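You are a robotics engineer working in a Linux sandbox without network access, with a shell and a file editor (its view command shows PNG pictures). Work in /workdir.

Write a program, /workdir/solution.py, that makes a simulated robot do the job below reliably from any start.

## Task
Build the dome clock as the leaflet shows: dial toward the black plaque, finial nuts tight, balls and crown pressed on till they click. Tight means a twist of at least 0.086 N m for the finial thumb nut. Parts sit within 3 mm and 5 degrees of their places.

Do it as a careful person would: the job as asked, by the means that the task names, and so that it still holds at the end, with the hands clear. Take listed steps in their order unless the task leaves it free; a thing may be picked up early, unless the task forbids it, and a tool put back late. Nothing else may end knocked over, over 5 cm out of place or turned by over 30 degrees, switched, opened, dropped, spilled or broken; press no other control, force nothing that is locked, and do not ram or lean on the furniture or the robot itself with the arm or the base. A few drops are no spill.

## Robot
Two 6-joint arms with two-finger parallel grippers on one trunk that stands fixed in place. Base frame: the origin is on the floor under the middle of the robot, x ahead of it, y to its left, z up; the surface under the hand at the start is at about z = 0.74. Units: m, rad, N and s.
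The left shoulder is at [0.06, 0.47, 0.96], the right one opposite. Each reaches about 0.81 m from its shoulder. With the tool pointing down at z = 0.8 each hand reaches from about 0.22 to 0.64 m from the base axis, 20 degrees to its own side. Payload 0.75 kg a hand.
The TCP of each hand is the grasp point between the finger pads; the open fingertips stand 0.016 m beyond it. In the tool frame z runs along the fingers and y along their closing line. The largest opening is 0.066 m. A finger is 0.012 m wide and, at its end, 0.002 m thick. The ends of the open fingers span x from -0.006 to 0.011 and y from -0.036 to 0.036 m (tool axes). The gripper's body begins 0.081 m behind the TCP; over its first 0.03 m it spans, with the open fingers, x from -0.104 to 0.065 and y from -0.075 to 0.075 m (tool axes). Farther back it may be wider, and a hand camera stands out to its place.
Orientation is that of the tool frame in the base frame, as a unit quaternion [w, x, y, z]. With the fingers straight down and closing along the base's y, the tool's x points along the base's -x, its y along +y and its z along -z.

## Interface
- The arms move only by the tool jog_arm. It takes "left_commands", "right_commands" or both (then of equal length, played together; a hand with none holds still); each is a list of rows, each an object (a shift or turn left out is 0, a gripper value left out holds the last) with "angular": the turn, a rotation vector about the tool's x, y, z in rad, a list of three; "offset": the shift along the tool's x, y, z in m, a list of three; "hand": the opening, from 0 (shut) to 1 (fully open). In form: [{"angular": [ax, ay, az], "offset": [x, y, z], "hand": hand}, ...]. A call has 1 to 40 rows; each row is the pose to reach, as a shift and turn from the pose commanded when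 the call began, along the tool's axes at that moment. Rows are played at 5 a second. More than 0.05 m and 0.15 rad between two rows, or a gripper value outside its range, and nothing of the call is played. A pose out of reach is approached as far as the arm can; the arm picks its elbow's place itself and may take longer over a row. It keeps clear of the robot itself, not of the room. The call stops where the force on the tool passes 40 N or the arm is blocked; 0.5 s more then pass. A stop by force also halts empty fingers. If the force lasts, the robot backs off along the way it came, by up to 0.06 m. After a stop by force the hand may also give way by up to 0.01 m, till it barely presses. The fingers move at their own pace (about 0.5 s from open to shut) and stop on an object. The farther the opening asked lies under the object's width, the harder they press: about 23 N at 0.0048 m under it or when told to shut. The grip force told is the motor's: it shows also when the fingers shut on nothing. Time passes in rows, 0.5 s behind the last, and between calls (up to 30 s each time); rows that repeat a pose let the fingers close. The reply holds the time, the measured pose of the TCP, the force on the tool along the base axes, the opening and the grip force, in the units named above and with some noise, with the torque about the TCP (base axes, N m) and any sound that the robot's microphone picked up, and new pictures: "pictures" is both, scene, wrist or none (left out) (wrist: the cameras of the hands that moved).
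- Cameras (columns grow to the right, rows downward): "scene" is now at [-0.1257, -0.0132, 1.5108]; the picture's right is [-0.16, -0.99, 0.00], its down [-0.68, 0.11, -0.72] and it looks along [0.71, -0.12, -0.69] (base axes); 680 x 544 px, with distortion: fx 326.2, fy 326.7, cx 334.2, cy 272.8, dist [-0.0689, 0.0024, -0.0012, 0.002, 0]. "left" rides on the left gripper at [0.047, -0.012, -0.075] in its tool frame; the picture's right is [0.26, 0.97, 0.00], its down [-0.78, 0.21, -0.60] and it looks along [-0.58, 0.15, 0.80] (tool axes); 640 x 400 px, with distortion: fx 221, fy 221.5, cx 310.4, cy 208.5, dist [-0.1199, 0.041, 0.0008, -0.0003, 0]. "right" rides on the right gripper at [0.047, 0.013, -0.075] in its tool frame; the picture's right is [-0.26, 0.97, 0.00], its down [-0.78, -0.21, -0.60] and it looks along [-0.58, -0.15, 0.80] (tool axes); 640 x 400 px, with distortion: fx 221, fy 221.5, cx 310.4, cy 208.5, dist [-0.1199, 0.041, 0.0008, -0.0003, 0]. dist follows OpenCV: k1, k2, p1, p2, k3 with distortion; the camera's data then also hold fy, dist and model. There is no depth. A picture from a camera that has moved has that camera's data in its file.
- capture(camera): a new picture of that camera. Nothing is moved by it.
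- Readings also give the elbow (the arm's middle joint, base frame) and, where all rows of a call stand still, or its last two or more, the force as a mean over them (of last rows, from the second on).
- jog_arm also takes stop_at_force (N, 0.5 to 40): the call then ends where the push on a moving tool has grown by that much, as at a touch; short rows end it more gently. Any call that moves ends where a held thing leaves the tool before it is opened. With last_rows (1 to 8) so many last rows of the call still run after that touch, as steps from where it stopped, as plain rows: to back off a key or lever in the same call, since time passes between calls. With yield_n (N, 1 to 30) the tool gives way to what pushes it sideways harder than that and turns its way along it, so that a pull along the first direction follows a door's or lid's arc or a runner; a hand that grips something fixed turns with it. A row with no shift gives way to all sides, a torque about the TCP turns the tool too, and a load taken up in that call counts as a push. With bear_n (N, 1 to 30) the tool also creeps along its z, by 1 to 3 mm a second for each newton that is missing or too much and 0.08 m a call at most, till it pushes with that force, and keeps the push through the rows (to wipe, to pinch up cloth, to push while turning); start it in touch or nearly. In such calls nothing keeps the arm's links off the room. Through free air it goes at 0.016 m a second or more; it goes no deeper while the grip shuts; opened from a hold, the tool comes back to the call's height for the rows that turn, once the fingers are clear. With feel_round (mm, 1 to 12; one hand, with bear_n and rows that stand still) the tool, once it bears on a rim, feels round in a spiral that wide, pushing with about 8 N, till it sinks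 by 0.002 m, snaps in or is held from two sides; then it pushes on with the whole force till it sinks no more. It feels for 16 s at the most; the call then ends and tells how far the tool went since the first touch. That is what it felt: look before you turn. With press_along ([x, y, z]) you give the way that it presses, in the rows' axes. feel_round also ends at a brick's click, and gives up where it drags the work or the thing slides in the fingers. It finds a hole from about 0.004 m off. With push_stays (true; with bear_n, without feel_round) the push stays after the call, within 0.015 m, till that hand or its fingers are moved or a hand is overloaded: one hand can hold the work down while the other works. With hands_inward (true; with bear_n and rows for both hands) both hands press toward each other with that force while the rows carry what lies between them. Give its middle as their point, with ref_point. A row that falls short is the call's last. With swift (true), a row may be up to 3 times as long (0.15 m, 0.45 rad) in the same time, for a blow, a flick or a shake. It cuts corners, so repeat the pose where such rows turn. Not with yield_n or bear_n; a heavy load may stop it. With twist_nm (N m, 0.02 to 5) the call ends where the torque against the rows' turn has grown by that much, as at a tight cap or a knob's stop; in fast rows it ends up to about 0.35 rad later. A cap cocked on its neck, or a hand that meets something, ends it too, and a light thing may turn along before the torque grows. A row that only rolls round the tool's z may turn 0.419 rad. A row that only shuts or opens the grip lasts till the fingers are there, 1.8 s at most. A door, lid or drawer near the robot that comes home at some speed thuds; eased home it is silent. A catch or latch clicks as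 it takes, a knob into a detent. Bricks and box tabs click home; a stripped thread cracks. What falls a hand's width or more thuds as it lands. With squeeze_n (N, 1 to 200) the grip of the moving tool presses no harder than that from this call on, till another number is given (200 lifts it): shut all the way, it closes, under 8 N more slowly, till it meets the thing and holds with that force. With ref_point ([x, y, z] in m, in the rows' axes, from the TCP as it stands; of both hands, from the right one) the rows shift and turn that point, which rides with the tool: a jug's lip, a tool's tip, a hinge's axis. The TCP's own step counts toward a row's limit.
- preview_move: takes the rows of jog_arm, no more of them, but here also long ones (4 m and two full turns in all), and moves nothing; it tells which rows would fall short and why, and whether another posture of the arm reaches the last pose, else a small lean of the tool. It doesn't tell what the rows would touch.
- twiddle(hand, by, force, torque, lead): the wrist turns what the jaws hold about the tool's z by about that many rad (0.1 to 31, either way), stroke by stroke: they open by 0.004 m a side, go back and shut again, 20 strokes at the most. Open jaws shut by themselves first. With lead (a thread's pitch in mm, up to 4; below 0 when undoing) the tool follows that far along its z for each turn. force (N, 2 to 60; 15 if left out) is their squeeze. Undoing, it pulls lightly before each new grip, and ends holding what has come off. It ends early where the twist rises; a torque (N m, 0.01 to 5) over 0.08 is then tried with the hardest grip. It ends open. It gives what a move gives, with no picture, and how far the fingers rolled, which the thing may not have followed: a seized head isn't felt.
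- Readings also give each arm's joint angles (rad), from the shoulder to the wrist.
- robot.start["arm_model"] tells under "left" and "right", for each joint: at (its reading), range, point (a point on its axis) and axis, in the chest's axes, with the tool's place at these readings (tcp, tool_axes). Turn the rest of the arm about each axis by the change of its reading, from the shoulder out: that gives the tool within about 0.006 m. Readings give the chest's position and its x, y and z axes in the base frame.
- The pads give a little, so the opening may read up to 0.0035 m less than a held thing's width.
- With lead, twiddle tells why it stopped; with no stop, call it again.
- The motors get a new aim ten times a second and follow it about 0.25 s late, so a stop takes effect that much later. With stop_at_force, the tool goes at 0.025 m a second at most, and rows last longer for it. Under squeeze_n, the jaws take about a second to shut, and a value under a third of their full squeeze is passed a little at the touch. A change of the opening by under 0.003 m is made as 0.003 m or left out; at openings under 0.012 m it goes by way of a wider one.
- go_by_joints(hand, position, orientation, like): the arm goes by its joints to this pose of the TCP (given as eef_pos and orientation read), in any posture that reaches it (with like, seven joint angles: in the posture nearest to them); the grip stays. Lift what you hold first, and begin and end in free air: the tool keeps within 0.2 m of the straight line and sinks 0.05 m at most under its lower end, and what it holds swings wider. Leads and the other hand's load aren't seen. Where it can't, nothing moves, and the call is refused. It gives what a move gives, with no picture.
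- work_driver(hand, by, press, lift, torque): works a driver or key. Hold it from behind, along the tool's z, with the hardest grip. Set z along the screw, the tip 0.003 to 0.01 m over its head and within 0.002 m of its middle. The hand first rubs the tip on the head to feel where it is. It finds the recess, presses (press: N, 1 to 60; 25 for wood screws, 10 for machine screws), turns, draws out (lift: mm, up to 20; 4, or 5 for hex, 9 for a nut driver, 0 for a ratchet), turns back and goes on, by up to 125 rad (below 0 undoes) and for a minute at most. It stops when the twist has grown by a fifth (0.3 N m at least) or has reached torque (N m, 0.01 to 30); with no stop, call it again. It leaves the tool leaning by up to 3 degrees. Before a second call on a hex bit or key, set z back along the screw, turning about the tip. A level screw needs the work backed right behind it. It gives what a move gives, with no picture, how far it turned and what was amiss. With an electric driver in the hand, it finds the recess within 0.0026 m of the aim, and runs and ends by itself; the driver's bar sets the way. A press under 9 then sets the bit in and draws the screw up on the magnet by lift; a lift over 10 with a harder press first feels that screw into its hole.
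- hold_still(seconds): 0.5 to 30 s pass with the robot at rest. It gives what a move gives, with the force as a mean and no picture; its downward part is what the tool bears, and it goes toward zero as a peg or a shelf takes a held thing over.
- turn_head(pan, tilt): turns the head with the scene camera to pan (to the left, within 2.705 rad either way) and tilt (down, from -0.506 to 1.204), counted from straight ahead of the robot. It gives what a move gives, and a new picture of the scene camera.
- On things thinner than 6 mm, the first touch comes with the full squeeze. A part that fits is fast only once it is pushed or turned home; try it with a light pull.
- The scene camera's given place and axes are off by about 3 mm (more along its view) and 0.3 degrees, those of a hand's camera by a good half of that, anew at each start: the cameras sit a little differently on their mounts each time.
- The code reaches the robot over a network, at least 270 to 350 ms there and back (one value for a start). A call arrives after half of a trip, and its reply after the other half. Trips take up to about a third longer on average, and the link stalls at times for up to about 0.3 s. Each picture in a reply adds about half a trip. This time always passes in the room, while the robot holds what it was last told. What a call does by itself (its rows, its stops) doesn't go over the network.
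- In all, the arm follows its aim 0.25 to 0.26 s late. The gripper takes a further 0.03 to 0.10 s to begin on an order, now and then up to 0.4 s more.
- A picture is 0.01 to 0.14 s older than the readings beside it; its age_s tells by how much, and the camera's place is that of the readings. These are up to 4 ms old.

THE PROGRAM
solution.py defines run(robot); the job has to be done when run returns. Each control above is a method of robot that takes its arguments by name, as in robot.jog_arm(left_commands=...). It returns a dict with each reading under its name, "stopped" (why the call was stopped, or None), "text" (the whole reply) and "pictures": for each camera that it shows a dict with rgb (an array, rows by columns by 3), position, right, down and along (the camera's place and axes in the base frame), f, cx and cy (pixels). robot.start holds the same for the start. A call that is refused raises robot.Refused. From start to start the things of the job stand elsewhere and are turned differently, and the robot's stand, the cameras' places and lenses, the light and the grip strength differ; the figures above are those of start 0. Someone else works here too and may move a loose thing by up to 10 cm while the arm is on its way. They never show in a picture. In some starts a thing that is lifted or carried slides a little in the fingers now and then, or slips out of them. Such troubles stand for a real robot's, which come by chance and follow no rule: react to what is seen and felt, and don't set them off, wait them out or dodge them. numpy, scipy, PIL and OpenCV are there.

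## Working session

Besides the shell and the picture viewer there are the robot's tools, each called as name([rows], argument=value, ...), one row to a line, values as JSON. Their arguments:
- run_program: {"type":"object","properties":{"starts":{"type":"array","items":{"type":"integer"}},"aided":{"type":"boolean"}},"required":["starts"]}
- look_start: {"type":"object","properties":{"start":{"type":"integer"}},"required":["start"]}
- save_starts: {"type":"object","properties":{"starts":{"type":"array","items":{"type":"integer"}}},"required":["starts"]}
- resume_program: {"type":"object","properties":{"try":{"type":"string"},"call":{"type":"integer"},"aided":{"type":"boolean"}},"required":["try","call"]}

Start 0 reads:
time: 0.0
left_eef_pos: [0.3406, 0.0946, 1.0352]
left_orientation: [-0.007, 0.003, 1.0, 0.01]
left_wrist_force: [-0.3, -1.1, 0.3]
left_wrist_torque: [0.0, 0.01, -0.01]
left_gripper_width: 0.066
left_gripper_force: 0.1
left_joint angles: [0.929, 0.41, 0.0, 1.082, 0.0, 1.674, 0.923]
left_elbow: [0.164, 0.3301, 1.2111]
right_eef_pos: [0.3273, -0.1313, 1.0186]
right_orientation: [-0.007, -0.003, 1.0, -0.008]
right_wrist_force: [0.0, 0.1, -0.5]
right_wrist_torque: [-0.04, 0.0, -0.01]
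right_gripper_width: 0.066
right_gripper_force: 0.2
right_joint angles: [0.902, 0.265, 0.0, 1.358, 0.002, 1.541, 0.895]
right_elbow: [0.144, -0.3631, 1.234]
chest position: [0.0, 0.0, 0.96]
chest axes: [[1.0, 0.0, 0.0], [0.0, 1.0, 0.0], [0.0, 0.0, 1.0]]
head pan, tilt: [-0.162, 0.764]
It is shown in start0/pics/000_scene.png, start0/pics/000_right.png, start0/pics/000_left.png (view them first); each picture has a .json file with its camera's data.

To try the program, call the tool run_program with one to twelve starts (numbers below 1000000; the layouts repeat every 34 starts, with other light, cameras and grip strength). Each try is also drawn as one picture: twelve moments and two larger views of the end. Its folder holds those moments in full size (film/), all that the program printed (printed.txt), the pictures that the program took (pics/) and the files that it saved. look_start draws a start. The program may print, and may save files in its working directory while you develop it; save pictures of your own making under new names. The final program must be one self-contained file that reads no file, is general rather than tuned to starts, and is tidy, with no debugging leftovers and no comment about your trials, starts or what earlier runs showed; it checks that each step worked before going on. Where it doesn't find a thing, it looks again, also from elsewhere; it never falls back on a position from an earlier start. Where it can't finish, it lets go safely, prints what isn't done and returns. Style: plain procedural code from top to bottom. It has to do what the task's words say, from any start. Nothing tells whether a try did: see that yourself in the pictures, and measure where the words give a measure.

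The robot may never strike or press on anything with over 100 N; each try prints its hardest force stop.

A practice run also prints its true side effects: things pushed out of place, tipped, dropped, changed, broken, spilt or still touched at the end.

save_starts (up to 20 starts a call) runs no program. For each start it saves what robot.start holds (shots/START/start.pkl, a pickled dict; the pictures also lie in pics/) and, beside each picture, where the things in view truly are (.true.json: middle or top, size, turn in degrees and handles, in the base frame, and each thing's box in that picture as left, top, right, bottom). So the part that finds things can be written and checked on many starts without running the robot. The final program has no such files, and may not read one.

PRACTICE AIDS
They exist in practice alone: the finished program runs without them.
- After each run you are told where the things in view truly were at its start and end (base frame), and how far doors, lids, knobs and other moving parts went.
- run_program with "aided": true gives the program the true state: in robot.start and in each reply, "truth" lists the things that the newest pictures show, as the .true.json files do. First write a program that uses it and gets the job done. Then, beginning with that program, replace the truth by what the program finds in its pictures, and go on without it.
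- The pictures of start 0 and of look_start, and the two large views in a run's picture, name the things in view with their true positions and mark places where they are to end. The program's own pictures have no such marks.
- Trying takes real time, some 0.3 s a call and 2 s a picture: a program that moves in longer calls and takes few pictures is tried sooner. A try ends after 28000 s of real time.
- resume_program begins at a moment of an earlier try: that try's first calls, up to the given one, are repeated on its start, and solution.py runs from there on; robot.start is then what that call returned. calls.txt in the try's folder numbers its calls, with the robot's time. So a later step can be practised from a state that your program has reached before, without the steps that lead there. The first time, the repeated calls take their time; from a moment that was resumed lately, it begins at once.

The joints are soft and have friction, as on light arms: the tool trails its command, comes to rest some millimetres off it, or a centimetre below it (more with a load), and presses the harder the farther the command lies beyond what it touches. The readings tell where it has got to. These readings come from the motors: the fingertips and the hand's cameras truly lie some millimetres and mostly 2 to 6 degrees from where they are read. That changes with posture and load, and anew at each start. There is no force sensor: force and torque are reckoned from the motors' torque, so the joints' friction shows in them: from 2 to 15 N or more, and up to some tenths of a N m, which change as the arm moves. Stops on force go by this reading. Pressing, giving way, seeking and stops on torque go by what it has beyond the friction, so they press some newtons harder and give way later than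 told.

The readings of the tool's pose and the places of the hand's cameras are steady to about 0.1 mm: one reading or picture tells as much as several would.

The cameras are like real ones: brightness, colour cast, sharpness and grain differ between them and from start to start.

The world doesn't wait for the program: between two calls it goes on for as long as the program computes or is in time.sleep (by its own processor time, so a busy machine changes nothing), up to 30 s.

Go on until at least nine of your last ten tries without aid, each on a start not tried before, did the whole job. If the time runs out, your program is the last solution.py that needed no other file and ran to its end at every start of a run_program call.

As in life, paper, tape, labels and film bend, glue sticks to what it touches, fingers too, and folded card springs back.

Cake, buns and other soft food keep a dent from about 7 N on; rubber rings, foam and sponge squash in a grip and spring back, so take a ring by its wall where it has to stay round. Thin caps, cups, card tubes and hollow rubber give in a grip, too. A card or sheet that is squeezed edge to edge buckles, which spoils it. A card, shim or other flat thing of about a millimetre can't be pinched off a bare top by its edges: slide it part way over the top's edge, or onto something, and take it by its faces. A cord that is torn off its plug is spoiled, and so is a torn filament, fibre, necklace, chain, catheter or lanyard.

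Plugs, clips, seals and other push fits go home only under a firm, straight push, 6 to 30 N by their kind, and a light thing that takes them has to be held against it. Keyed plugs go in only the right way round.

```bash
cd /workdir; ls -laR . | head -100; nproc; free -g; python3 -c "import numpy, scipy, cv2, PIL; print(numpy.__version__, scipy.__version__, cv2.__version__, PIL.__version__)"; python3 --version
```

```text
.:
total 16
drwxr-xr-x  4 agent agent 4096 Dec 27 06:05 .
drwxr-xr-x 22 root  root  4096 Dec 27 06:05 ..
drwxr-xr-x  2 agent agent 4096 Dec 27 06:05 pics
drwxr-xr-x  3 agent agent 4096 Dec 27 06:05 start0

./pics:
total 8
drwxr-xr-x 2 agent agent 4096 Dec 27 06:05 .
drwxr-xr-x 4 agent agent 4096 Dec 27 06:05 ..

./start0:
total 12
drwxr-xr-x 3 agent agent 4096 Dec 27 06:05 .
drwxr-xr-x 4 agent agent 4096 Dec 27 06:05 ..
drwxr-xr-x 2 agent agent 4096 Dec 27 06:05 pics

./start0/pics:
total 1228
drwxr-xr-x 2 agent agent   4096 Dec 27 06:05 .
drwxr-xr-x 3 agent agent   4096 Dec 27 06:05 ..
-rw-r--r-- 1 agent agent    275 Jan  1  1970 000_left.json
-rw-r--r-- 1 agent agent 321440 Jan  1  1970 000_left.png
-rw-r--r-- 1 agent agent    279 Jan  1  1970 000_right.json
-rw-r--r-- 1 agent agent 353402 Jan  1  1970 000_right.png
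-rw-r--r-- 1 agent agent    277 Jan  1  1970 000_scene.json
-rw-r--r-- 1 agent agent 555240 Jan  1  1970 000_scene.png
2
               total        used        free      shared  buff/cache   available
Mem:               3           0           3           0           0           3
Swap:              0           0           0
2.3.5 1.16.1 4.12.0 12.3.0
Python 3.13.15
```

View /workdir/start0/pics/000_scene.png

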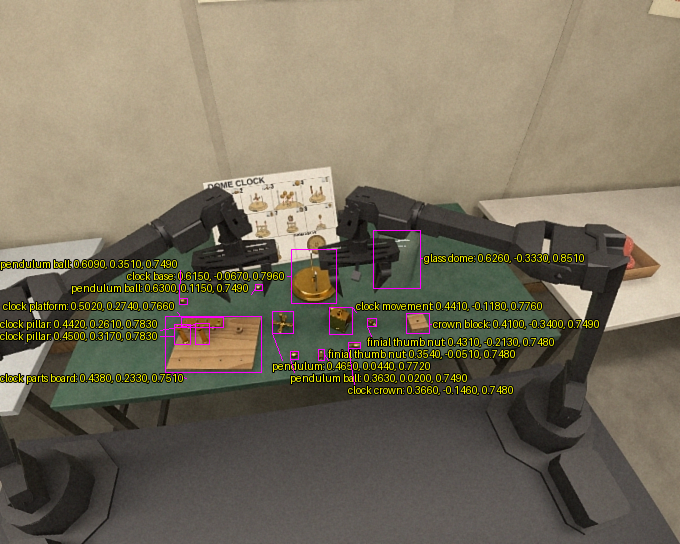

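View /workdir/start0/pics/000_right.png

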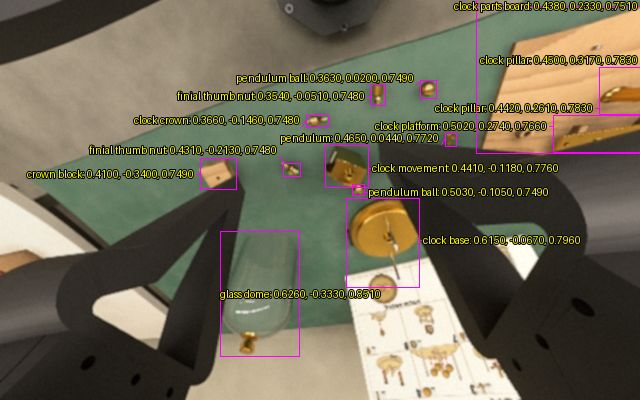

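View /workdir/start0/pics/000_left.png

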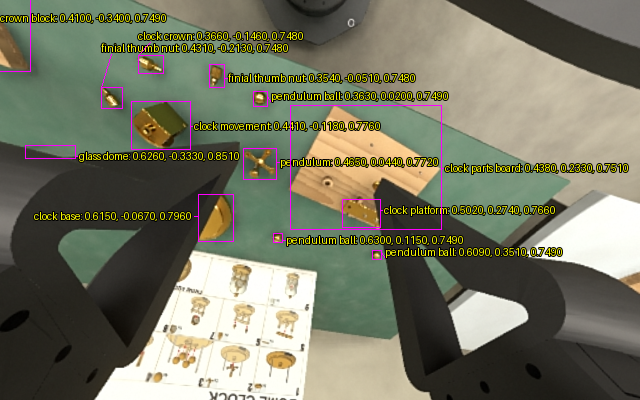

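save_starts(starts=[0,1,2,3,4,5,6,7,8,9,10,11,12,13,14,15,16,17,18,19])

```text
shots/0: start.pkl, pics/000_scene.true.json, pics/000_right.true.json, pics/000_left.true.json
shots/1: start.pkl, pics/000_scene.true.json, pics/000_right.true.json, pics/000_left.true.json
shots/2: start.pkl, pics/000_scene.true.json, pics/000_right.true.json, pics/000_left.true.json
shots/3: start.pkl, pics/000_scene.true.json, pics/000_right.true.json, pics/000_left.true.json
shots/4: start.pkl, pics/000_scene.true.json, pics/000_right.true.json, pics/000_left.true.json
shots/5: start.pkl, pics/000_scene.true.json, pics/000_right.true.json, pics/000_left.true.json
shots/6: start.pkl, pics/000_scene.true.json, pics/000_right.true.json, pics/000_left.true.json
shots/7: start.pkl, pics/000_scene.true.json, pics/000_right.true.json, pics/000_left.true.json
shots/8: start.pkl, pics/000_scene.true.json, pics/000_right.true.json, pics/000_left.true.json
shots/9: start.pkl, pics/000_scene.true.json, pics/000_right.true.json, pics/000_left.true.json
shots/10: start.pkl, pics/000_scene.true.json, pics/000_right.true.json, pics/000_left.true.json
shots/11: start.pkl, pics/000_scene.true.json, pics/000_right.true.json, pics/000_left.true.json
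shots/12: start.pkl, pics/000_scene.true.json, pics/000_right.true.json, pics/000_left.true.json
shots/13: start.pkl, pics/000_scene.true.json, pics/000_right.true.json, pics/000_left.true.json
shots/14: start.pkl, pics/000_scene.true.json, pics/000_right.true.json, pics/000_left.true.json
shots/15: start.pkl, pics/000_scene.true.json, pics/000_right.true.json, pics/000_left.true.json
shots/16: start.pkl, pics/000_scene.true.json, pics/000_right.true.json, pics/000_left.true.json
shots/17: start.pkl, pics/000_scene.true.json, pics/000_right.true.json, pics/000_left.true.json
shots/18: start.pkl, pics/000_scene.true.json, pics/000_right.true.json, pics/000_left.true.json
shots/19: start.pkl, pics/000_scene.true.json, pics/000_right.true.json, pics/000_left.true.json
```

```bash
cd /workdir; cat start0/pics/*.json; ls -R shots | head -40
```

```text
{"position": [0.2947, 0.0809, 1.1103], "right": [-0.2514, 0.9676, 0.0219], "down": [0.7845, 0.1904, 0.5902], "along": [0.5669, 0.1656, -0.807], "f": 221.0, "cx": 310.4, "cy": 208.5, "fy": 221.5, "dist": [-0.1199, 0.041, 0.0008, -0.0003, 0], "model": "radial", "age_s": 0.115}{"position": [0.2817, -0.1173, 1.0946], "right": [0.2501, 0.9681, -0.0187], "down": [0.7845, -0.1913, 0.5898], "along": [0.5674, -0.1623, -0.8074], "f": 221.0, "cx": 310.4, "cy": 208.5, "fy": 221.5, "dist": [-0.1199, 0.041, 0.0008, -0.0003, 0], "model": "radial", "age_s": 0.125}{"position": [-0.1257, -0.0132, 1.5108], "right": [-0.161, -0.987, 0.0], "down": [-0.6826, 0.1113, -0.7223], "along": [0.7129, -0.1163, -0.6916], "f": 326.2, "cx": 334.2, "cy": 272.8, "fy": 326.7, "dist": [-0.0689, 0.0024, -0.0012, 0.002, 0], "model": "radial", "age_s": 0.114}shots:
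0
1
10
11
12
13
14
15
16
17
18
19
2
3
4
5
6
7
8
9

shots/0:
pics
start.pkl

shots/0/pics:
000_left.json
000_left.png
000_left.true.json
000_right.json
000_right.png
000_right.true.json
000_scene.json
000_scene.png
000_scene.true.json

shots/1:
pics
start.pkl
```

```bash
cd /workdir; cat shots/0/pics/000_scene.true.json; echo; python3 -c "
import pickle
d=pickle.load(open('shots/0/start.pkl','rb'))
for k,v in d.items():
    if k=='pictures':
        for c,p in v.items():
            print(c,{kk:(vv if kk!='rgb' else vv.shape) for kk,vv in p.items()})
    else: print(k,':',v)
"
```

```text
{"time_s": 0.0, "things": [{"name": "clock base", "centre": [0.615, -0.067, 0.796], "size": [0.154, 0.156, 0.113], "yaw": 2.0, "tilt": 0, "foot_top_z": [0.74, 0.853], "box": [291, 249, 336, 303]}, {"name": "pendulum", "centre": [0.465, 0.044, 0.772], "size": [0.047, 0.047, 0.064], "yaw": 25.0, "tilt": 0, "foot_top_z": [0.74, 0.804], "box": [272, 311, 293, 333]}, {"name": "clock pillar", "centre": [0.45, 0.317, 0.783], "size": [0.017, 0.016, 0.07], "yaw": -98.0, "tilt": 0, "foot_top_z": [0.748, 0.818], "box": [174, 324, 190, 344]}, {"name": "clock pillar", "centre": [0.442, 0.261, 0.783], "size": [0.017, 0.016, 0.07], "yaw": -98.0, "tilt": 0, "foot_top_z": [0.748, 0.818], "box": [195, 323, 209, 344]}, {"name": "clock platform", "centre": [0.502, 0.274, 0.766], "size": [0.116, 0.028, 0.013], "yaw": -98.0, "tilt": 0, "foot_top_z": [0.76, 0.773], "box": [181, 317, 223, 327]}, {"name": "clock movement", "centre": [0.441, -0.118, 0.776], "size": [0.062, 0.032, 0.072], "yaw": 53.0, "tilt": 0, "foot_top_z": [0.74, 0.812], "box": [329, 307, 352, 334]}, {"name": "glass dome", "centre": [0.626, -0.333, 0.851], "size": [0.134, 0.134, 0.222], "yaw": -145.0, "tilt": 0, "foot_top_z": [0.74, 0.962], "box":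 [373, 230, 420, 288]}, {"name": "pendulum ball", "centre": [0.503, -0.105, 0.749], "size": [0.021, 0.021, 0.019], "yaw": 106.0, "tilt": 0, "foot_top_z": [0.74, 0.759]}, {"name": "pendulum ball", "centre": [0.363, 0.02, 0.749], "size": [0.021, 0.021, 0.019], "yaw": -75.0, "tilt": 0, "foot_top_z": [0.74, 0.759], "box": [290, 351, 298, 359]}, {"name": "pendulum ball", "centre": [0.63, 0.115, 0.749], "size": [0.021, 0.021, 0.019], "yaw": 76.0, "tilt": 0, "foot_top_z": [0.74, 0.759], "box": [255, 284, 262, 290]}, {"name": "pendulum ball", "centre": [0.609, 0.351, 0.749], "size": [0.021, 0.021, 0.019], "yaw": 34.0, "tilt": 0, "foot_top_z": [0.74, 0.759], "box": [179, 298, 187, 304]}, {"name": "finial thumb nut", "centre": [0.431, -0.213, 0.748], "size": [0.016, 0.016, 0.028], "yaw": -145.0, "tilt": 90, "foot_top_z": [0.74, 0.756], "box": [367, 318, 376, 326]}, {"name": "finial thumb nut", "centre": [0.354, -0.051, 0.748], "size": [0.016, 0.016, 0.028], "yaw": -8.0, "tilt": 90, "foot_top_z": [0.74, 0.756], "box": [318, 349, 324, 360]}, {"name": "clock crown", "centre": [0.366, -0.146, 0.748], "size": [0.017, 0.017, 0.034], "yaw": 83.0, "tilt": 90, "foot_top_z": [0.74, 0.757], "box": [348, 342, 360, 348]}, {"name": "clock parts board", "centre": [0.438, 0.233, 0.751], "size": [0.23, 0.17, 0.022], "yaw": -98.0, "tilt": 0, "foot_top_z": [0.74, 0.762], "box": [165, 316, 261, 372]}, {"name": "crown block", "centre": [0.41, -0.34, 0.749], "size": [0.05, 0.05, 0.019], "yaw": -90.0, "tilt": 0, "foot_top_z": [0.74, 0.759], "box": [406, 313, 429, 333]}]}
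stopped : None
text : time: 0.0
left_eef_pos: [0.3406, 0.0946, 1.0352]
left_orientation: [-0.007, 0.003, 1.0, 0.01]
left_wrist_force: [-0.3, -1.1, 0.3]
left_wrist_torque: [0.0, 0.01, -0.01]
left_gripper_width: 0.066
left_gripper_force: 0.1
left_joint angles: [0.929, 0.41, 0.0, 1.082, 0.0, 1.674, 0.923]
left_elbow: [0.164, 0.3301, 1.2111]
right_eef_pos: [0.3273, -0.1313, 1.0186]
right_orientation: [-0.007, -0.003, 1.0, -0.008]
right_wrist_force: [0.0, 0.1, -0.5]
right_wrist_torque: [-0.04, 0.0, -0.01]
right_gripper_width: 0.066
right_gripper_force: 0.2
right_joint angles: [0.902, 0.265, 0.0, 1.358, 0.002, 1.541, 0.895]
right_elbow: [0.144, -0.3631, 1.234]
chest position: [0.0, 0.0, 0.96]
chest axes: [[1.0, 0.0, 0.0], [0.0, 1.0, 0.0], [0.0, 0.0, 1.0]]
head pan, tilt: [-0.162, 0.764]
time : 0.0
left_eef_pos : [0.3406, 0.0946, 1.0352]
left_orientation : [-0.007, 0.003, 1.0, 0.01]
left_wrist_force : [-0.3, -1.1, 0.3]
left_wrist_torque : [0.0, 0.01, -0.01]
left_gripper_width : 0.066
left_gripper_force : 0.1
left_joint angles : [0.929, 0.41, 0.0, 1.082, 0.0, 1.674, 0.923]
left_elbow : [0.164, 0.3301, 1.2111]
right_eef_pos : [0.3273, -0.1313, 1.0186]
right_orientation : [-0.007, -0.003, 1.0, -0.008]
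right_wrist_force : [0.0, 0.1, -0.5]
right_wrist_torque : [-0.04, 0.0, -0.01]
right_gripper_width : 0.066
right_gripper_force : 0.2
right_joint angles : [0.902, 0.265, 0.0, 1.358, 0.002, 1.541, 0.895]
right_elbow : [0.144, -0.3631, 1.234]
chest position : [0.0, 0.0, 0.96]
chest axes : [[1.0, 0.0, 0.0], [0.0, 1.0, 0.0], [0.0, 0.0, 1.0]]
head pan, tilt : [-0.162, 0.764]
scene {'position': array([-0.1257, -0.0132,  1.5108]), 'right': array([-0.161, -0.987,  0.   ]), 'down': array([-0.6826,  0.1113, -0.7223]), 'along': array([ 0.7129, -0.1163, -0.6916]), 'f': 326.2, 'cx': 334.2, 'cy': 272.8, 'fy': 326.7, 'dist': array([-0.0689,  0.0024, -0.0012,  0.002 ,  0.    ]), 'model': 'radial', 'age_s': 0.114, 'rgb': (544, 680, 3)}
right {'position': array([ 0.2817, -0.1173,  1.0946]), 'right': array([ 0.2501,  0.9681, -0.0187]), 'down': array([ 0.7845, -0.1913,  0.5898]), 'along': array([ 0.5674, -0.1623, -0.8074]), 'f': 221.0, 'cx': 310.4, 'cy': 208.5, 'fy': 221.5, 'dist': array([-0.1199,  0.041 ,  0.0008, -0.0003,  0.    ]), 'model': 'radial', 'age_s': 0.125, 'rgb': (400, 640, 3)}
left {'position': array([0.2947, 0.0809, 1.1103]), 'right': array([-0.2514,  0.9676,  0.0219]), 'down': array([0.7845, 0.1904, 0.5902]), 'along': array([ 0.5669,  0.1656, -0.807 ]), 'f': 221.0, 'cx': 310.4, 'cy': 208.5, 'fy': 221.5, 'dist': array([-0.1199,  0.041 ,  0.0008, -0.0003,  0.    ]), 'model': 'radial', 'age_s': 0.115, 'rgb': (400, 640, 3)}
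arm_model : {'left': {'at': [0.92921, 0.41033, 0.0, 1.08193, 0.00035, 1.67307, 0.92363], 'range': [[-3.05433, 3.05433], [-1.81514, 1.22173], [0.0, 0.0], [0.03491, 3.10669], [-3.05433, 3.05433], [-1.8326, 2.19911], [-3.05433, 3.05433]], 'point': [[0.06, 0.47, -0.0481], [0.06, 0.47, 0.0], [0.06, 0.47, 0.0], [0.1643, 0.3304, 0.2513], [0.2836, 0.1706, 0.267], [0.3433, 0.0907, 0.2749], [0.3418, 0.0927, 0.1701]], 'axis': [[0.0, 0.0, -1.0], [0.8012, 0.5984, 0.0], [0.0, 0.0, 0.0], [0.8012, 0.5984, 0.0], [-0.5966, 0.7987, -0.0784], [0.8012, 0.5984, -0.0004], [0.0145, -0.0188, 0.9997]], 'slides': [False, False, False, False, False, False, False], 'tcp': [0.3405, 0.0945, 0.0752], 'tool_axes': [[-0.9999, 0.0048, 0.0138], [0.005, 0.9998, 0.0187], [-0.0137, 0.0188, -0.9997]]}, 'right': {'at': [0.90216, 0.26529, 0.0, 1.35752, 0.00087, 1.54043, 0.89605], 'range': [[-3.05433, 3.05433], [-1.81514, 1.22173], [0.0, 0.0], [0.03491, 3.10669], [-3.05433, 3.05433], [-1.8326, 2.19911], [-3.05433, 3.05433]], 'point': [[0.06, -0.47, -0.048], [0.06, -0.47, 0.0], [0.06, -0.47, 0.0], [0.1444, -0.3632, 0.2739], [0.2682, -0.2065, 0.2635], [0.3301, -0.1281, 0.2583], [0.3286, -0.1298, 0.1536]], 'axis': [[0.0, 0.0, 1.0], [-0.7847, 0.6199, 0.0], [0.0, 0.0, 0.0], [-0.7847, 0.6199, 0.0], [0.6191, 0.7836, -0.052], [-0.7846, 0.62, 0.0009], [-0.0142, -0.0164, -0.9998]], 'slides': [False, False, False, False, False, False, False], 'tcp': [0.3274, -0.1314, 0.0586], 'tool_axes': [[-0.9999, -0.0052, 0.0135], [-0.0054, 0.9999, -0.0163], [-0.0134, -0.0164, -0.9998]]}}
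```

save_starts(starts=[20,21,22,23,24,25,26,27,28,29,30,31,32,33])

```text
shots/20: start.pkl, pics/000_scene.true.json, pics/000_right.true.json, pics/000_left.true.json
shots/21: start.pkl, pics/000_scene.true.json, pics/000_right.true.json, pics/000_left.true.json
shots/22: start.pkl, pics/000_scene.true.json, pics/000_right.true.json, pics/000_left.true.json
shots/23: start.pkl, pics/000_scene.true.json, pics/000_right.true.json, pics/000_left.true.json
shots/24: start.pkl, pics/000_scene.true.json, pics/000_right.true.json, pics/000_left.true.json
shots/25: start.pkl, pics/000_scene.true.json, pics/000_right.true.json, pics/000_left.true.json
shots/26: start.pkl, pics/000_scene.true.json, pics/000_right.true.json, pics/000_left.true.json
shots/27: start.pkl, pics/000_scene.true.json, pics/000_right.true.json, pics/000_left.true.json
shots/28: start.pkl, pics/000_scene.true.json, pics/000_right.true.json, pics/000_left.true.json
shots/29: start.pkl, pics/000_scene.true.json, pics/000_right.true.json, pics/000_left.true.json
shots/30: start.pkl, pics/000_scene.true.json, pics/000_right.true.json, pics/000_left.true.json
shots/31: start.pkl, pics/000_scene.true.json, pics/000_right.true.json, pics/000_left.true.json
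shots/32: start.pkl, pics/000_scene.true.json, pics/000_right.true.json, pics/000_left.true.json
shots/33: start.pkl, pics/000_scene.true.json, pics/000_right.true.json, pics/000_left.true.json
```

```bash
cd /workdir; mkdir -p tmp; python3 -c "
from PIL import Image
ims=[Image.open(f'shots/{i}/pics/000_scene.png') for i in range(34)]
for k in range(3):
    W=Image.new('RGB',(4*500,3*330))
    for j,im in enumerate(ims[k*12:k*12+12]):
        W.paste(im.crop((90,120,590,450)),((j%4)*500,(j//4)*330))
    W.save(f'tmp/sheet{k}.png')
"
```

```text
(no output)
```

View /workdir/tmp/sheet0.png

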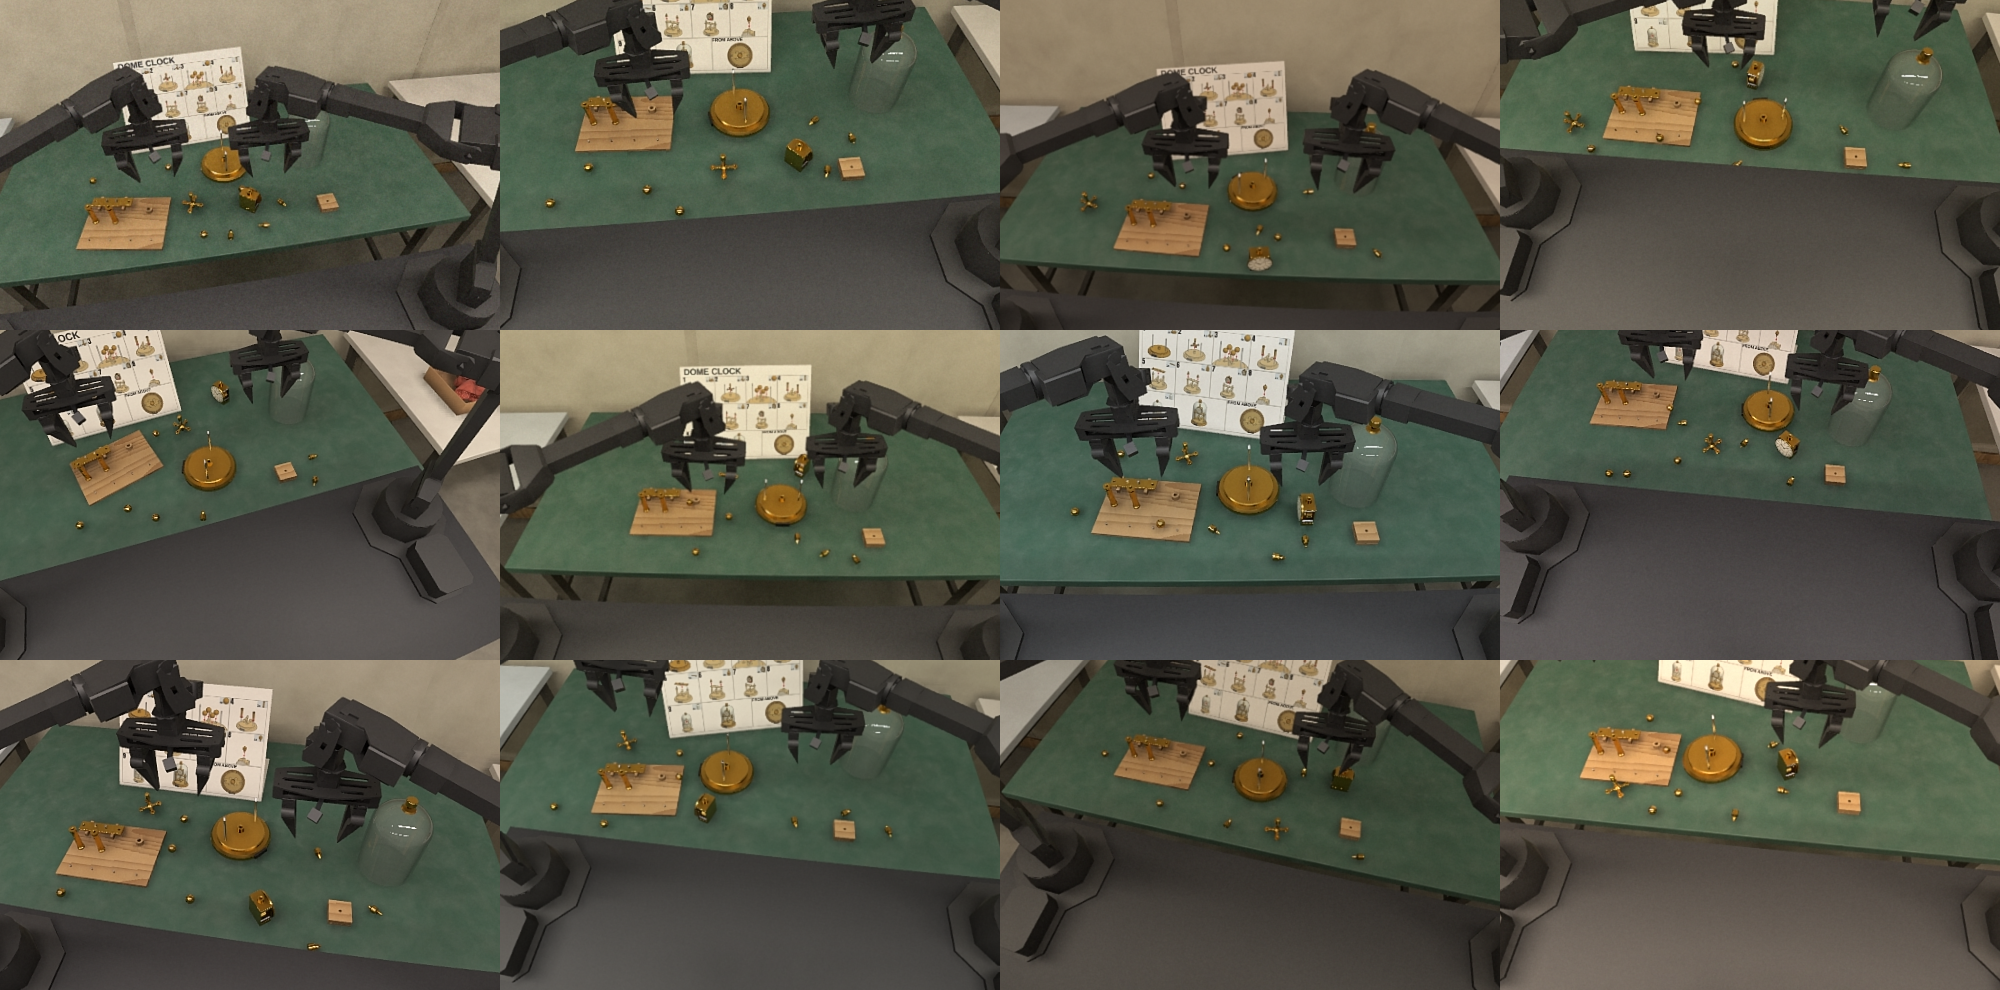

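View /workdir/tmp/sheet1.png

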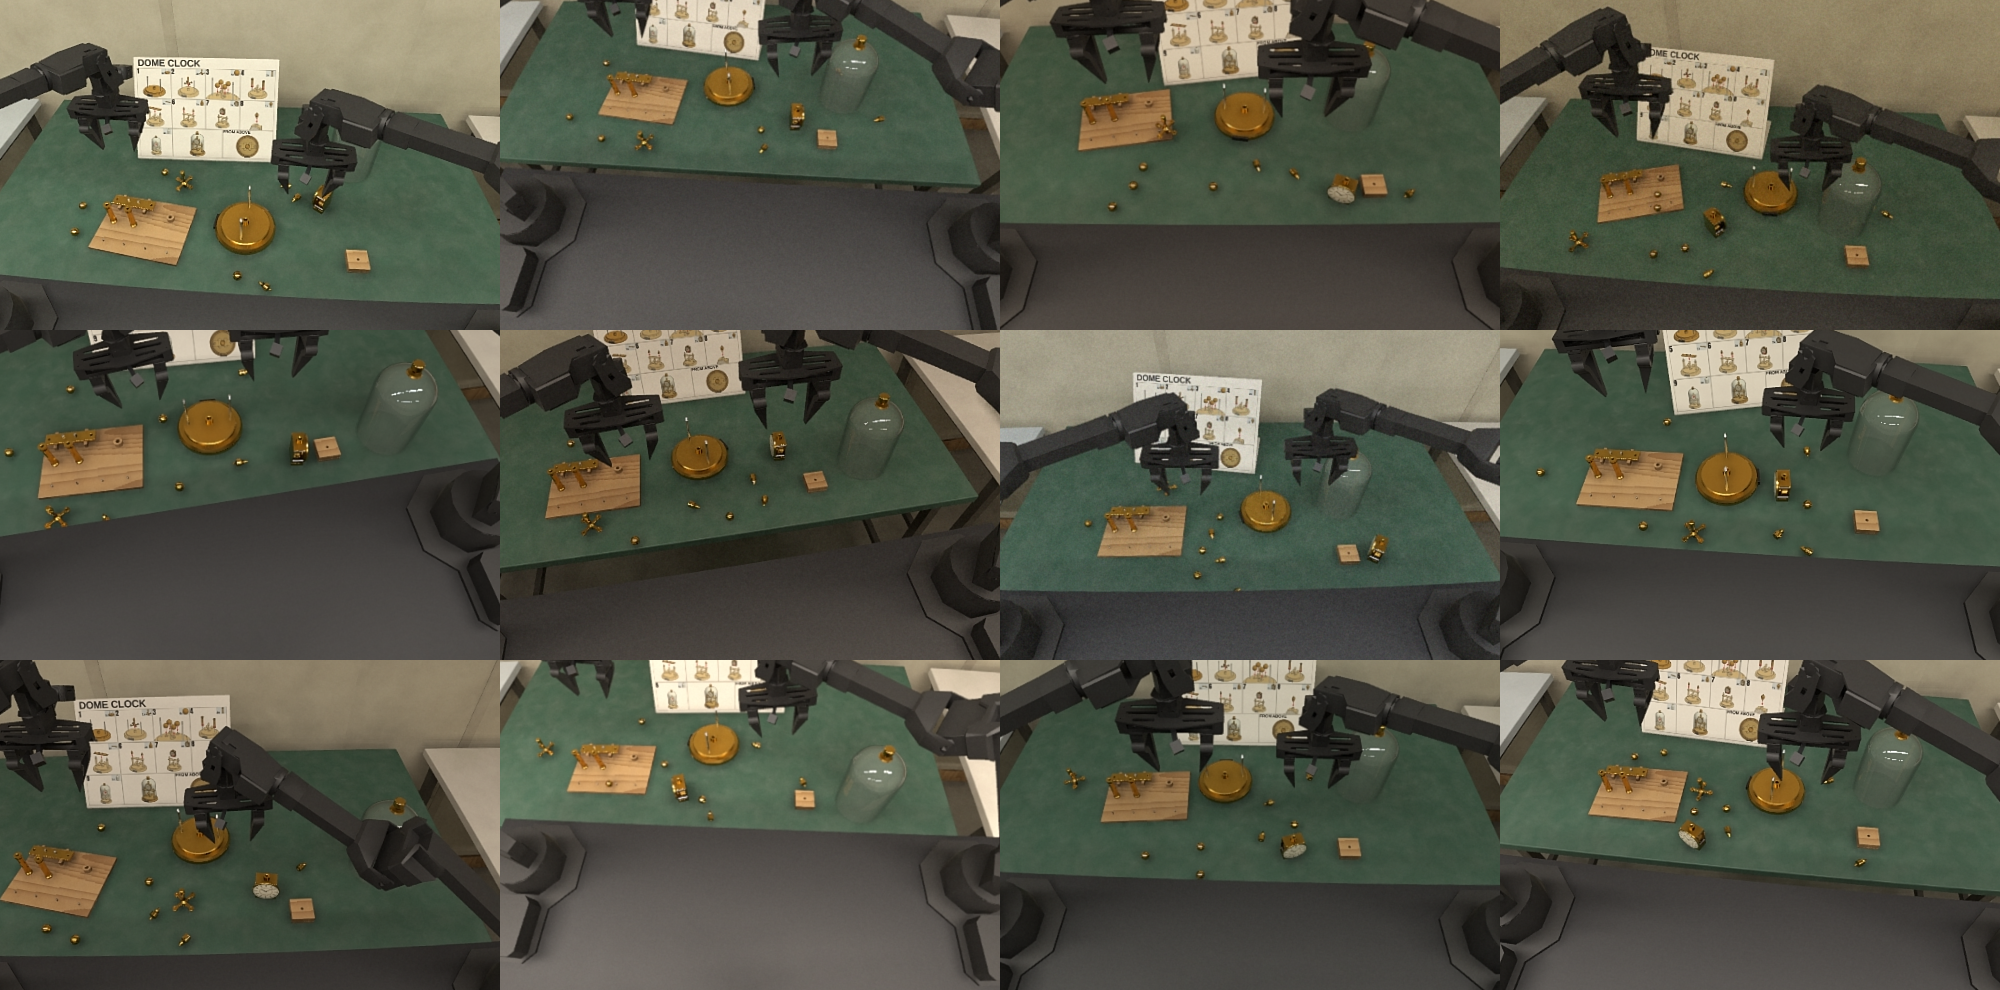

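```bash
cd /workdir; cat > tmp/truth.py <<'E'
import json,pickle,numpy as np
def truth(i):
    out={}
    for c in ['scene','left','right']:
        for t in json.load(open(f'/workdir/shots/{i}/pics/000_{c}.true.json'))['things']:
            out[(t['name'],tuple(t['centre']))]=t
    return list(out.values())
if __name__=='__main__':
    import collections
    by=collections.defaultdict(list)
    for i in range(34):
        for t in truth(i): by[t['name']].append((i,t))
    for n,l in by.items():
        C=np.array([t['centre'] for i,t in l]);S=np.array([t['size'] for i,t in l])
        print(n,len(l),'c',C.min(0),C.max(0),'s',S.min(0),S.max(0),'tilt',sorted(set(t['tilt'] for i,t in l)),'foot',min(t['foot_top_z'][0] for i,t in l),max(t['foot_top_z'][0] for i,t in l))
        print('   yaw',[int(t['yaw']) for i,t in l][:40])
    for i in range(34):
        d=pickle.load(open(f'/workdir/shots/{i}/start.pkl','rb'))
        s=d['pictures']['scene']
        print(i,d['chest position'],d['arm_model']['left']['point'][1],d['arm_model']['right']['point'][1],s['position'],s['f'],d['pictures']['left']['f'],d['head pan, tilt'],[t['foot_top_z'][0] for t in truth(i) if t['name']=='clock base'])
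E
python3 tmp/truth.py
```

```text
clock base 34 c [ 0.318 -0.096  0.796] [0.615 0.181 0.796] s [0.154 0.156 0.113] [0.154 0.156 0.113] tilt [0] foot 0.74 0.74
   yaw [2, -168, 131, 99, 161, -90, 178, -175, -41, -179, -174, 0, 172, 11, -98, -91, 87, 24, -162, 6, 77, 170, 91, 167, -52, -153, -16, -18, -85, -80, -145, -86, 78, 5]
pendulum 34 c [ 0.238 -0.042  0.772] [0.64  0.641 0.78 ] s [0.047 0.047 0.064] [0.047 0.047 0.064] tilt [0] foot 0.74 0.748
   yaw [25, -47, 24, -58, -177, -57, -113, -180, -99, 167, 148, 79, 101, -85, 106, -157, -97, 6, -126, 179, 88, -165, -116, 38, -160, -94, -113, -4, -71, -27, 21, -159, -130, 17]
clock pillar 68 c [0.353 0.202 0.783] [0.519 0.519 0.783] s [0.017 0.016 0.07 ] [0.017 0.016 0.07 ] tilt [0] foot 0.748 0.748
   yaw [-98, -98, -93, -93, -92, -92, -92, -92, -72, -72, -90, -90, -96, -96, -90, -90, -90, -90, -85, -85, -90, -90, -90, -90, -98, -98, -96, -96, -81, -81, -74, -74, -93, -93, -90, -90, -90, -90, -90, -90]
clock platform 34 c [0.412 0.24  0.766] [0.567 0.475 0.766] s [0.116 0.028 0.013] [0.116 0.028 0.013] tilt [0] foot 0.76 0.76
   yaw [-98, -93, -92, -92, -72, -90, -96, -90, -90, -85, -90, -90, -98, -96, -81, -74, -93, -90, -90, -90, -102, -90, -86, -90, -90, -62, -90, -90, -107, -94, -88, -95, -122, -112]
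clock movement 34 c [ 0.267 -0.365  0.776] [0.673 0.247 0.776] s [0.062 0.032 0.072] [0.062 0.032 0.072] tilt [0] foot 0.74 0.74
   yaw [53, 43, -83, -16, -153, 145, -179, -128, 37, 159, 87, 27, 145, 2, -113, 43, -9, 178, 149, -176, -96, -164, -72, -118, 77, 44, 158, 176, 143, -3, 30, -123, 15, 108]
glass dome 34 c [ 0.317 -0.46   0.851] [ 0.658 -0.136  0.851] s [0.134 0.134 0.222] [0.134 0.134 0.222] tilt [0] foot 0.74 0.74
   yaw [-145, 131, 58, -18, -161, -62, -135, -15, -159, -41, 164, -106, -78, -90, -100, 1, -131, 100, 124, -66, 114, 94, -119, 106, 34, 149, -161, -164, 58, 59, 139, 170, -91, 65]
pendulum ball 136 c [ 0.23  -0.11   0.749] [0.712 0.604 0.757] s [0.021 0.021 0.019] [0.021 0.021 0.019] tilt [0, 71, 124] foot 0.734 0.748
   yaw [106, -75, 76, 34, -112, 43, 121, 13, 52, -117, 67, 57, 72, 3, 122, 52, 170, -104, 122, -60, -135, 159, -151, 22, -47, 126, -52, -29, 178, 60, 140, 4, 83, -111, -143, 123, 88, 30, 105, -52]
finial thumb nut 68 c [ 0.218 -0.401  0.748] [0.645 0.25  0.748] s [0.016 0.016 0.028] [0.016 0.016 0.028] tilt [90] foot 0.74 0.74
   yaw [-145, -8, 159, 128, 160, 99, -48, 88, -88, -10, 173, 20, -99, -128, 100, -22, -163, -72, -57, -166, -18, 103, -105, 179, 97, 136, 112, 147, -149, -165, -52, -106, 21, -84, 177, -124, 100, -169, -42, 61]
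clock crown 34 c [ 0.21  -0.435  0.748] [0.633 0.189 0.748] s [0.017 0.017 0.034] [0.017 0.017 0.034] tilt [90] foot 0.74 0.74
   yaw [83, 7, 33, 36, 144, -57, 178, -30, -122, -165, 0, -58, 57, -147, -56, -127, -91, 161, 134, -175, -32, 18, 111, -58, -140, -72, -132, -166, -76, -113, 77, 30, -43, 158]
clock parts board 34 c [0.352 0.174 0.751] [0.514 0.436 0.751] s [0.23  0.17  0.022] [0.23  0.17  0.022] tilt [0] foot 0.74 0.74
   yaw [-98, -93, -92, -92, -72, -90, -96, -90, -90, -85, -90, -90, -98, -96, -81, -74, -93, -90, -90, -90, -102, -90, -86, -90, -90, -62, -90, -90, -107, -94, -88, -95, -122, -112]
crown block 34 c [ 0.26  -0.34   0.749] [ 0.41  -0.14   0.749] s [0.05  0.05  0.019] [0.05  0.05  0.019] tilt [0] foot 0.74 0.74
   yaw [-90, -90, -90, -90, -90, -90, -90, -90, -90, -90, -90, -90, -90, -90, -90, -90, -90, -90, -90, -90, -90, -90, -90, -90, -90, -90, -90, -90, -90, -90, -90, -90, -90, -90]
0 [0.0, 0.0, 0.96] [0.06, 0.47, 0.0] [0.06, -0.47, 0.0] [-0.1257 -0.0132  1.5108] 326.2 221.0 [-0.162, 0.764] [0.74]
1 [-0.0002, -0.0001, 0.9599] [0.06, 0.47, 0.0] [0.06, -0.47, 0.0] [-0.1354 -0.0062  1.4954] 386.5 221.0 [-0.087, 0.963] [0.74]
2 [0.0, 0.0002, 0.96] [0.06, 0.47, 0.0] [0.06, -0.47, 0.0] [-0.123   0.0042  1.5144] 337.9 221.0 [0.051, 0.721] [0.74]
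3 [0.0001, 0.0, 0.9599] [0.06, 0.47, 0.0] [0.06, -0.47, 0.0] [-0.1425  0.0047  1.4876] 339.7 221.0 [0.073, 1.077] [0.74]
4 [0.0, -0.0, 0.96] [0.06, 0.47, 0.0] [0.06, -0.47, 0.0] [-0.1409 -0.0206  1.4923] 316.9 221.0 [-0.302, 1.007] [0.74]
5 [-0.0, 0.0, 0.9598] [0.06, 0.47, 0.0] [0.06, -0.47, 0.0] [-1.262e-01  1.200e-03  1.508e+00] 338.0 221.0 [0.014, 0.798] [0.74]
6 [0.0, -0.0001, 0.9603] [0.06, 0.47, 0.0] [0.06, -0.47, 0.0] [-1.2930e-01 -8.0000e-04  1.5031e+00] 394.4 221.0 [-0.01, 0.86] [0.74]
7 [0.0001, 0.0, 0.9598] [0.06, 0.47, 0.0] [0.06, -0.47, 0.0] [-0.1419  0.0063  1.4883] 327.3 221.0 [0.096, 1.066] [0.74]
8 [-0.0001, -0.0001, 0.9599] [0.06, 0.47, 0.0] [0.06, -0.47, 0.0] [-0.1281  0.0116  1.5063] 383.5 221.0 [0.145, 0.819] [0.74]
9 [-0.0, -0.0002, 0.96] [0.06, 0.47, 0.0] [0.06, -0.47, 0.0] [-0.1381  0.0085  1.4925] 336.8 221.0 [0.124, 1.005] [0.74]
10 [0.0, -0.0001, 0.9598] [0.06, 0.47, 0.0] [0.06, -0.47, 0.0] [-0.1384  0.0172  1.4939] 336.4 221.0 [0.246, 0.984] [0.74]
11 [0.0, 0.0, 0.9601] [0.06, 0.47, 0.0] [0.06, -0.47, 0.0] [-0.1391  0.0072  1.4913] 371.9 221.0 [0.105, 1.021] [0.74]
12 [-0.0001, 0.0001, 0.9601] [0.06, 0.47, 0.0] [0.06, -0.47, 0.0] [-0.1251  0.0051  1.5104] 353.4 221.0 [0.063, 0.77] [0.74]
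13 [0.0001, -0.0001, 0.9599] [0.06, 0.47, 0.0] [0.06, -0.47, 0.0] [-0.1397  0.0042  1.4903] 322.4 221.0 [0.063, 1.035] [0.74]
14 [0.0, 0.0001, 0.96] [0.06, 0.47, 0.0] [0.06, -0.47, 0.0] [-1.3430e-01 -4.0000e-04  1.4963e+00] 388.8 221.0 [-0.007, 0.951] [0.74]
15 [-0.0002, 0.0, 0.96] [0.06, 0.47, 0.0] [0.06, -0.47, 0.0] [-0.1249  0.0056  1.5107] 346.5 221.0 [0.068, 0.764] [0.74]
16 [-0.0001, 0.0001, 0.9599] [0.06, 0.47, 0.0] [0.06, -0.47, 0.0] [-0.1427 -0.0119  1.4884] 387.1 221.0 [-0.183, 1.065] [0.74]
17 [0.0, -0.0001, 0.9598] [0.06, 0.47, 0.0] [0.06, -0.47, 0.0] [-0.1331 -0.0127  1.4992] 373.2 221.0 [-0.169, 0.911] [0.74]
18 [0.0001, -0.0001, 0.9601] [0.06, 0.47, 0.0] [0.06, -0.47, 0.0] [-1.2720e-01 -1.5000e-03  1.5066e+00] 318.1 221.0 [-0.019, 0.817] [0.74]
19 [-0.0, -0.0, 0.9601] [0.06, 0.47, 0.0] [0.06, -0.47, 0.0] [-0.1343  0.0049  1.4965] 382.9 221.0 [0.066, 0.948] [0.74]
20 [-0.0, -0.0001, 0.96] [0.06, 0.47, 0.0] [0.06, -0.47, 0.0] [-0.1262 -0.0022  1.5082] 380.9 221.0 [-0.028, 0.798] [0.74]
21 [-0.0001, 0.0001, 0.96] [0.06, 0.47, 0.0] [0.06, -0.47, 0.0] [-0.142   0.0029  1.4881] 317.1 221.0 [0.044, 1.07] [0.74]
22 [0.0001, 0.0001, 0.9598] [0.06, 0.47, 0.0] [0.06, -0.47, 0.0] [-0.1337  0.0018  1.4972] 349.4 221.0 [0.024, 0.939] [0.74]
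23 [-0.0001, -0.0, 0.9599] [0.06, 0.47, 0.0] [0.06, -0.47, 0.0] [-0.1347  0.0078  1.4963] 364.1 221.0 [0.108, 0.949] [0.74]
24 [-0.0001, -0.0, 0.9599] [0.06, 0.47, 0.0] [0.06, -0.47, 0.0] [-0.1242  0.0141  1.5142] 330.3 221.0 [0.168, 0.723] [0.74]
25 [-0.0, -0.0002, 0.96] [0.06, 0.47, 0.0] [0.06, -0.47, 0.0] [-0.1251 -0.0023  1.5102] 335.7 221.0 [-0.028, 0.771] [0.74]
26 [0.0001, 0.0001, 0.96] [0.06, 0.47, 0.0] [0.06, -0.47, 0.0] [-0.1262  0.0131  1.51  ] 394.1 221.0 [0.161, 0.773] [0.74]
27 [-0.0, 0.0, 0.96] [0.06, 0.47, 0.0] [0.06, -0.47, 0.0] [-1.3560e-01  1.1000e-03  1.4948e+00] 347.8 221.0 [0.016, 0.97] [0.74]
28 [-0.0, -0.0, 0.9599] [0.06, 0.47, 0.0] [0.06, -0.47, 0.0] [-0.128  -0.005   1.5053] 382.1 221.0 [-0.063, 0.831] [0.74]
29 [0.0001, 0.0001, 0.9601] [0.06, 0.47, 0.0] [0.06, -0.47, 0.0] [-0.1292 -0.      1.5033] 355.9 221.0 [0.0, 0.859] [0.74]
30 [0.0, 0.0001, 0.96] [0.06, 0.47, 0.0] [0.06, -0.47, 0.0] [-0.1242  0.0063  1.5123] 321.5 221.0 [0.075, 0.747] [0.74]
31 [0.0001, 0.0001, 0.9601] [0.06, 0.47, 0.0] [0.06, -0.47, 0.0] [-0.1294  0.0167  1.5057] 324.2 221.0 [0.211, 0.827] [0.74]
32 [0.0001, 0.0, 0.9601] [0.06, 0.47, 0.0] [0.06, -0.47, 0.0] [-0.1262  0.007   1.5088] 355.1 221.0 [0.086, 0.789] [0.74]
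33 [-0.0001, 0.0, 0.9597] [0.06, 0.47, 0.0] [0.06, -0.47, 0.0] [-1.3600e-01  6.0000e-04  1.4933e+00] 377.1 221.0 [0.009, 0.984] [0.74]
```

```bash
cd /workdir; cat > solution.py <<'E'
import numpy as np, os, sys, time
from scipy.spatial.transform import Rotation as Rot

def q2R(q): return Rot.from_quat([q[1],q[2],q[3],q[0]]).as_matrix()
def R2q(R):
    x,y,z,w=Rot.from_matrix(R).as_quat(); return [float(w),float(x),float(y),float(z)]
DOWN=np.diag([-1.,1,-1])
def ori(yaw=0,pitch=0):
    return Rot.from_euler('z',yaw,degrees=True).as_matrix()@Rot.from_euler('y',-pitch,degrees=True).as_matrix()@DOWN

def run(robot):
    print(os.getcwd(), os.listdir('.'), os.path.exists('/workdir/tmp/truth.py'), sys.version, os.cpu_count())
    print([a for a in dir(robot) if not a.startswith('_')])
    s=robot.start
    cmd={h:(np.array(s[h+'_eef_pos']),q2R(s[h+'_orientation'])) for h in ('left','right')}
    def move(h,p,R,pics='none'):
        p0,R0=cmd[h]
        d=R0.T@(np.array(p)-p0); rv=Rot.from_matrix(R0.T@R).as_rotvec()
        n=int(max(np.linalg.norm(d)/0.03,np.linalg.norm(rv)/0.12))+1
        rows=[{'offset':(d*k/n).tolist(),'angular':(rv*k/n).tolist()} for k in range(1,n+1)]
        r=robot.jog_arm(**{h+'_commands':rows},pictures=pics)
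        cmd[h]=(np.array(p),R)
        print(h,np.round(p,4),r['text'])
        return r
    move('right',[0.25,-0.40,1.10],ori(0,0))
    move('left',[0.45,0.12,1.02],ori(0,30),'both')
    move('left',[0.6,0.12,0.98],ori(0,40),'both')
    move('left',[0.66,0.12,0.98],ori(0,40),'wrist')
    move('left',[0.66,0.18,0.98],ori(0,40),'wrist')
    move('left',[0.66,0.05,0.98],ori(0,40),'wrist')
    move('left',[0.66,0.05,0.90],ori(0,40),'wrist')
    move('left',[0.66,0.18,0.90],ori(0,40),'wrist')
E
```

```text
(no output)
```

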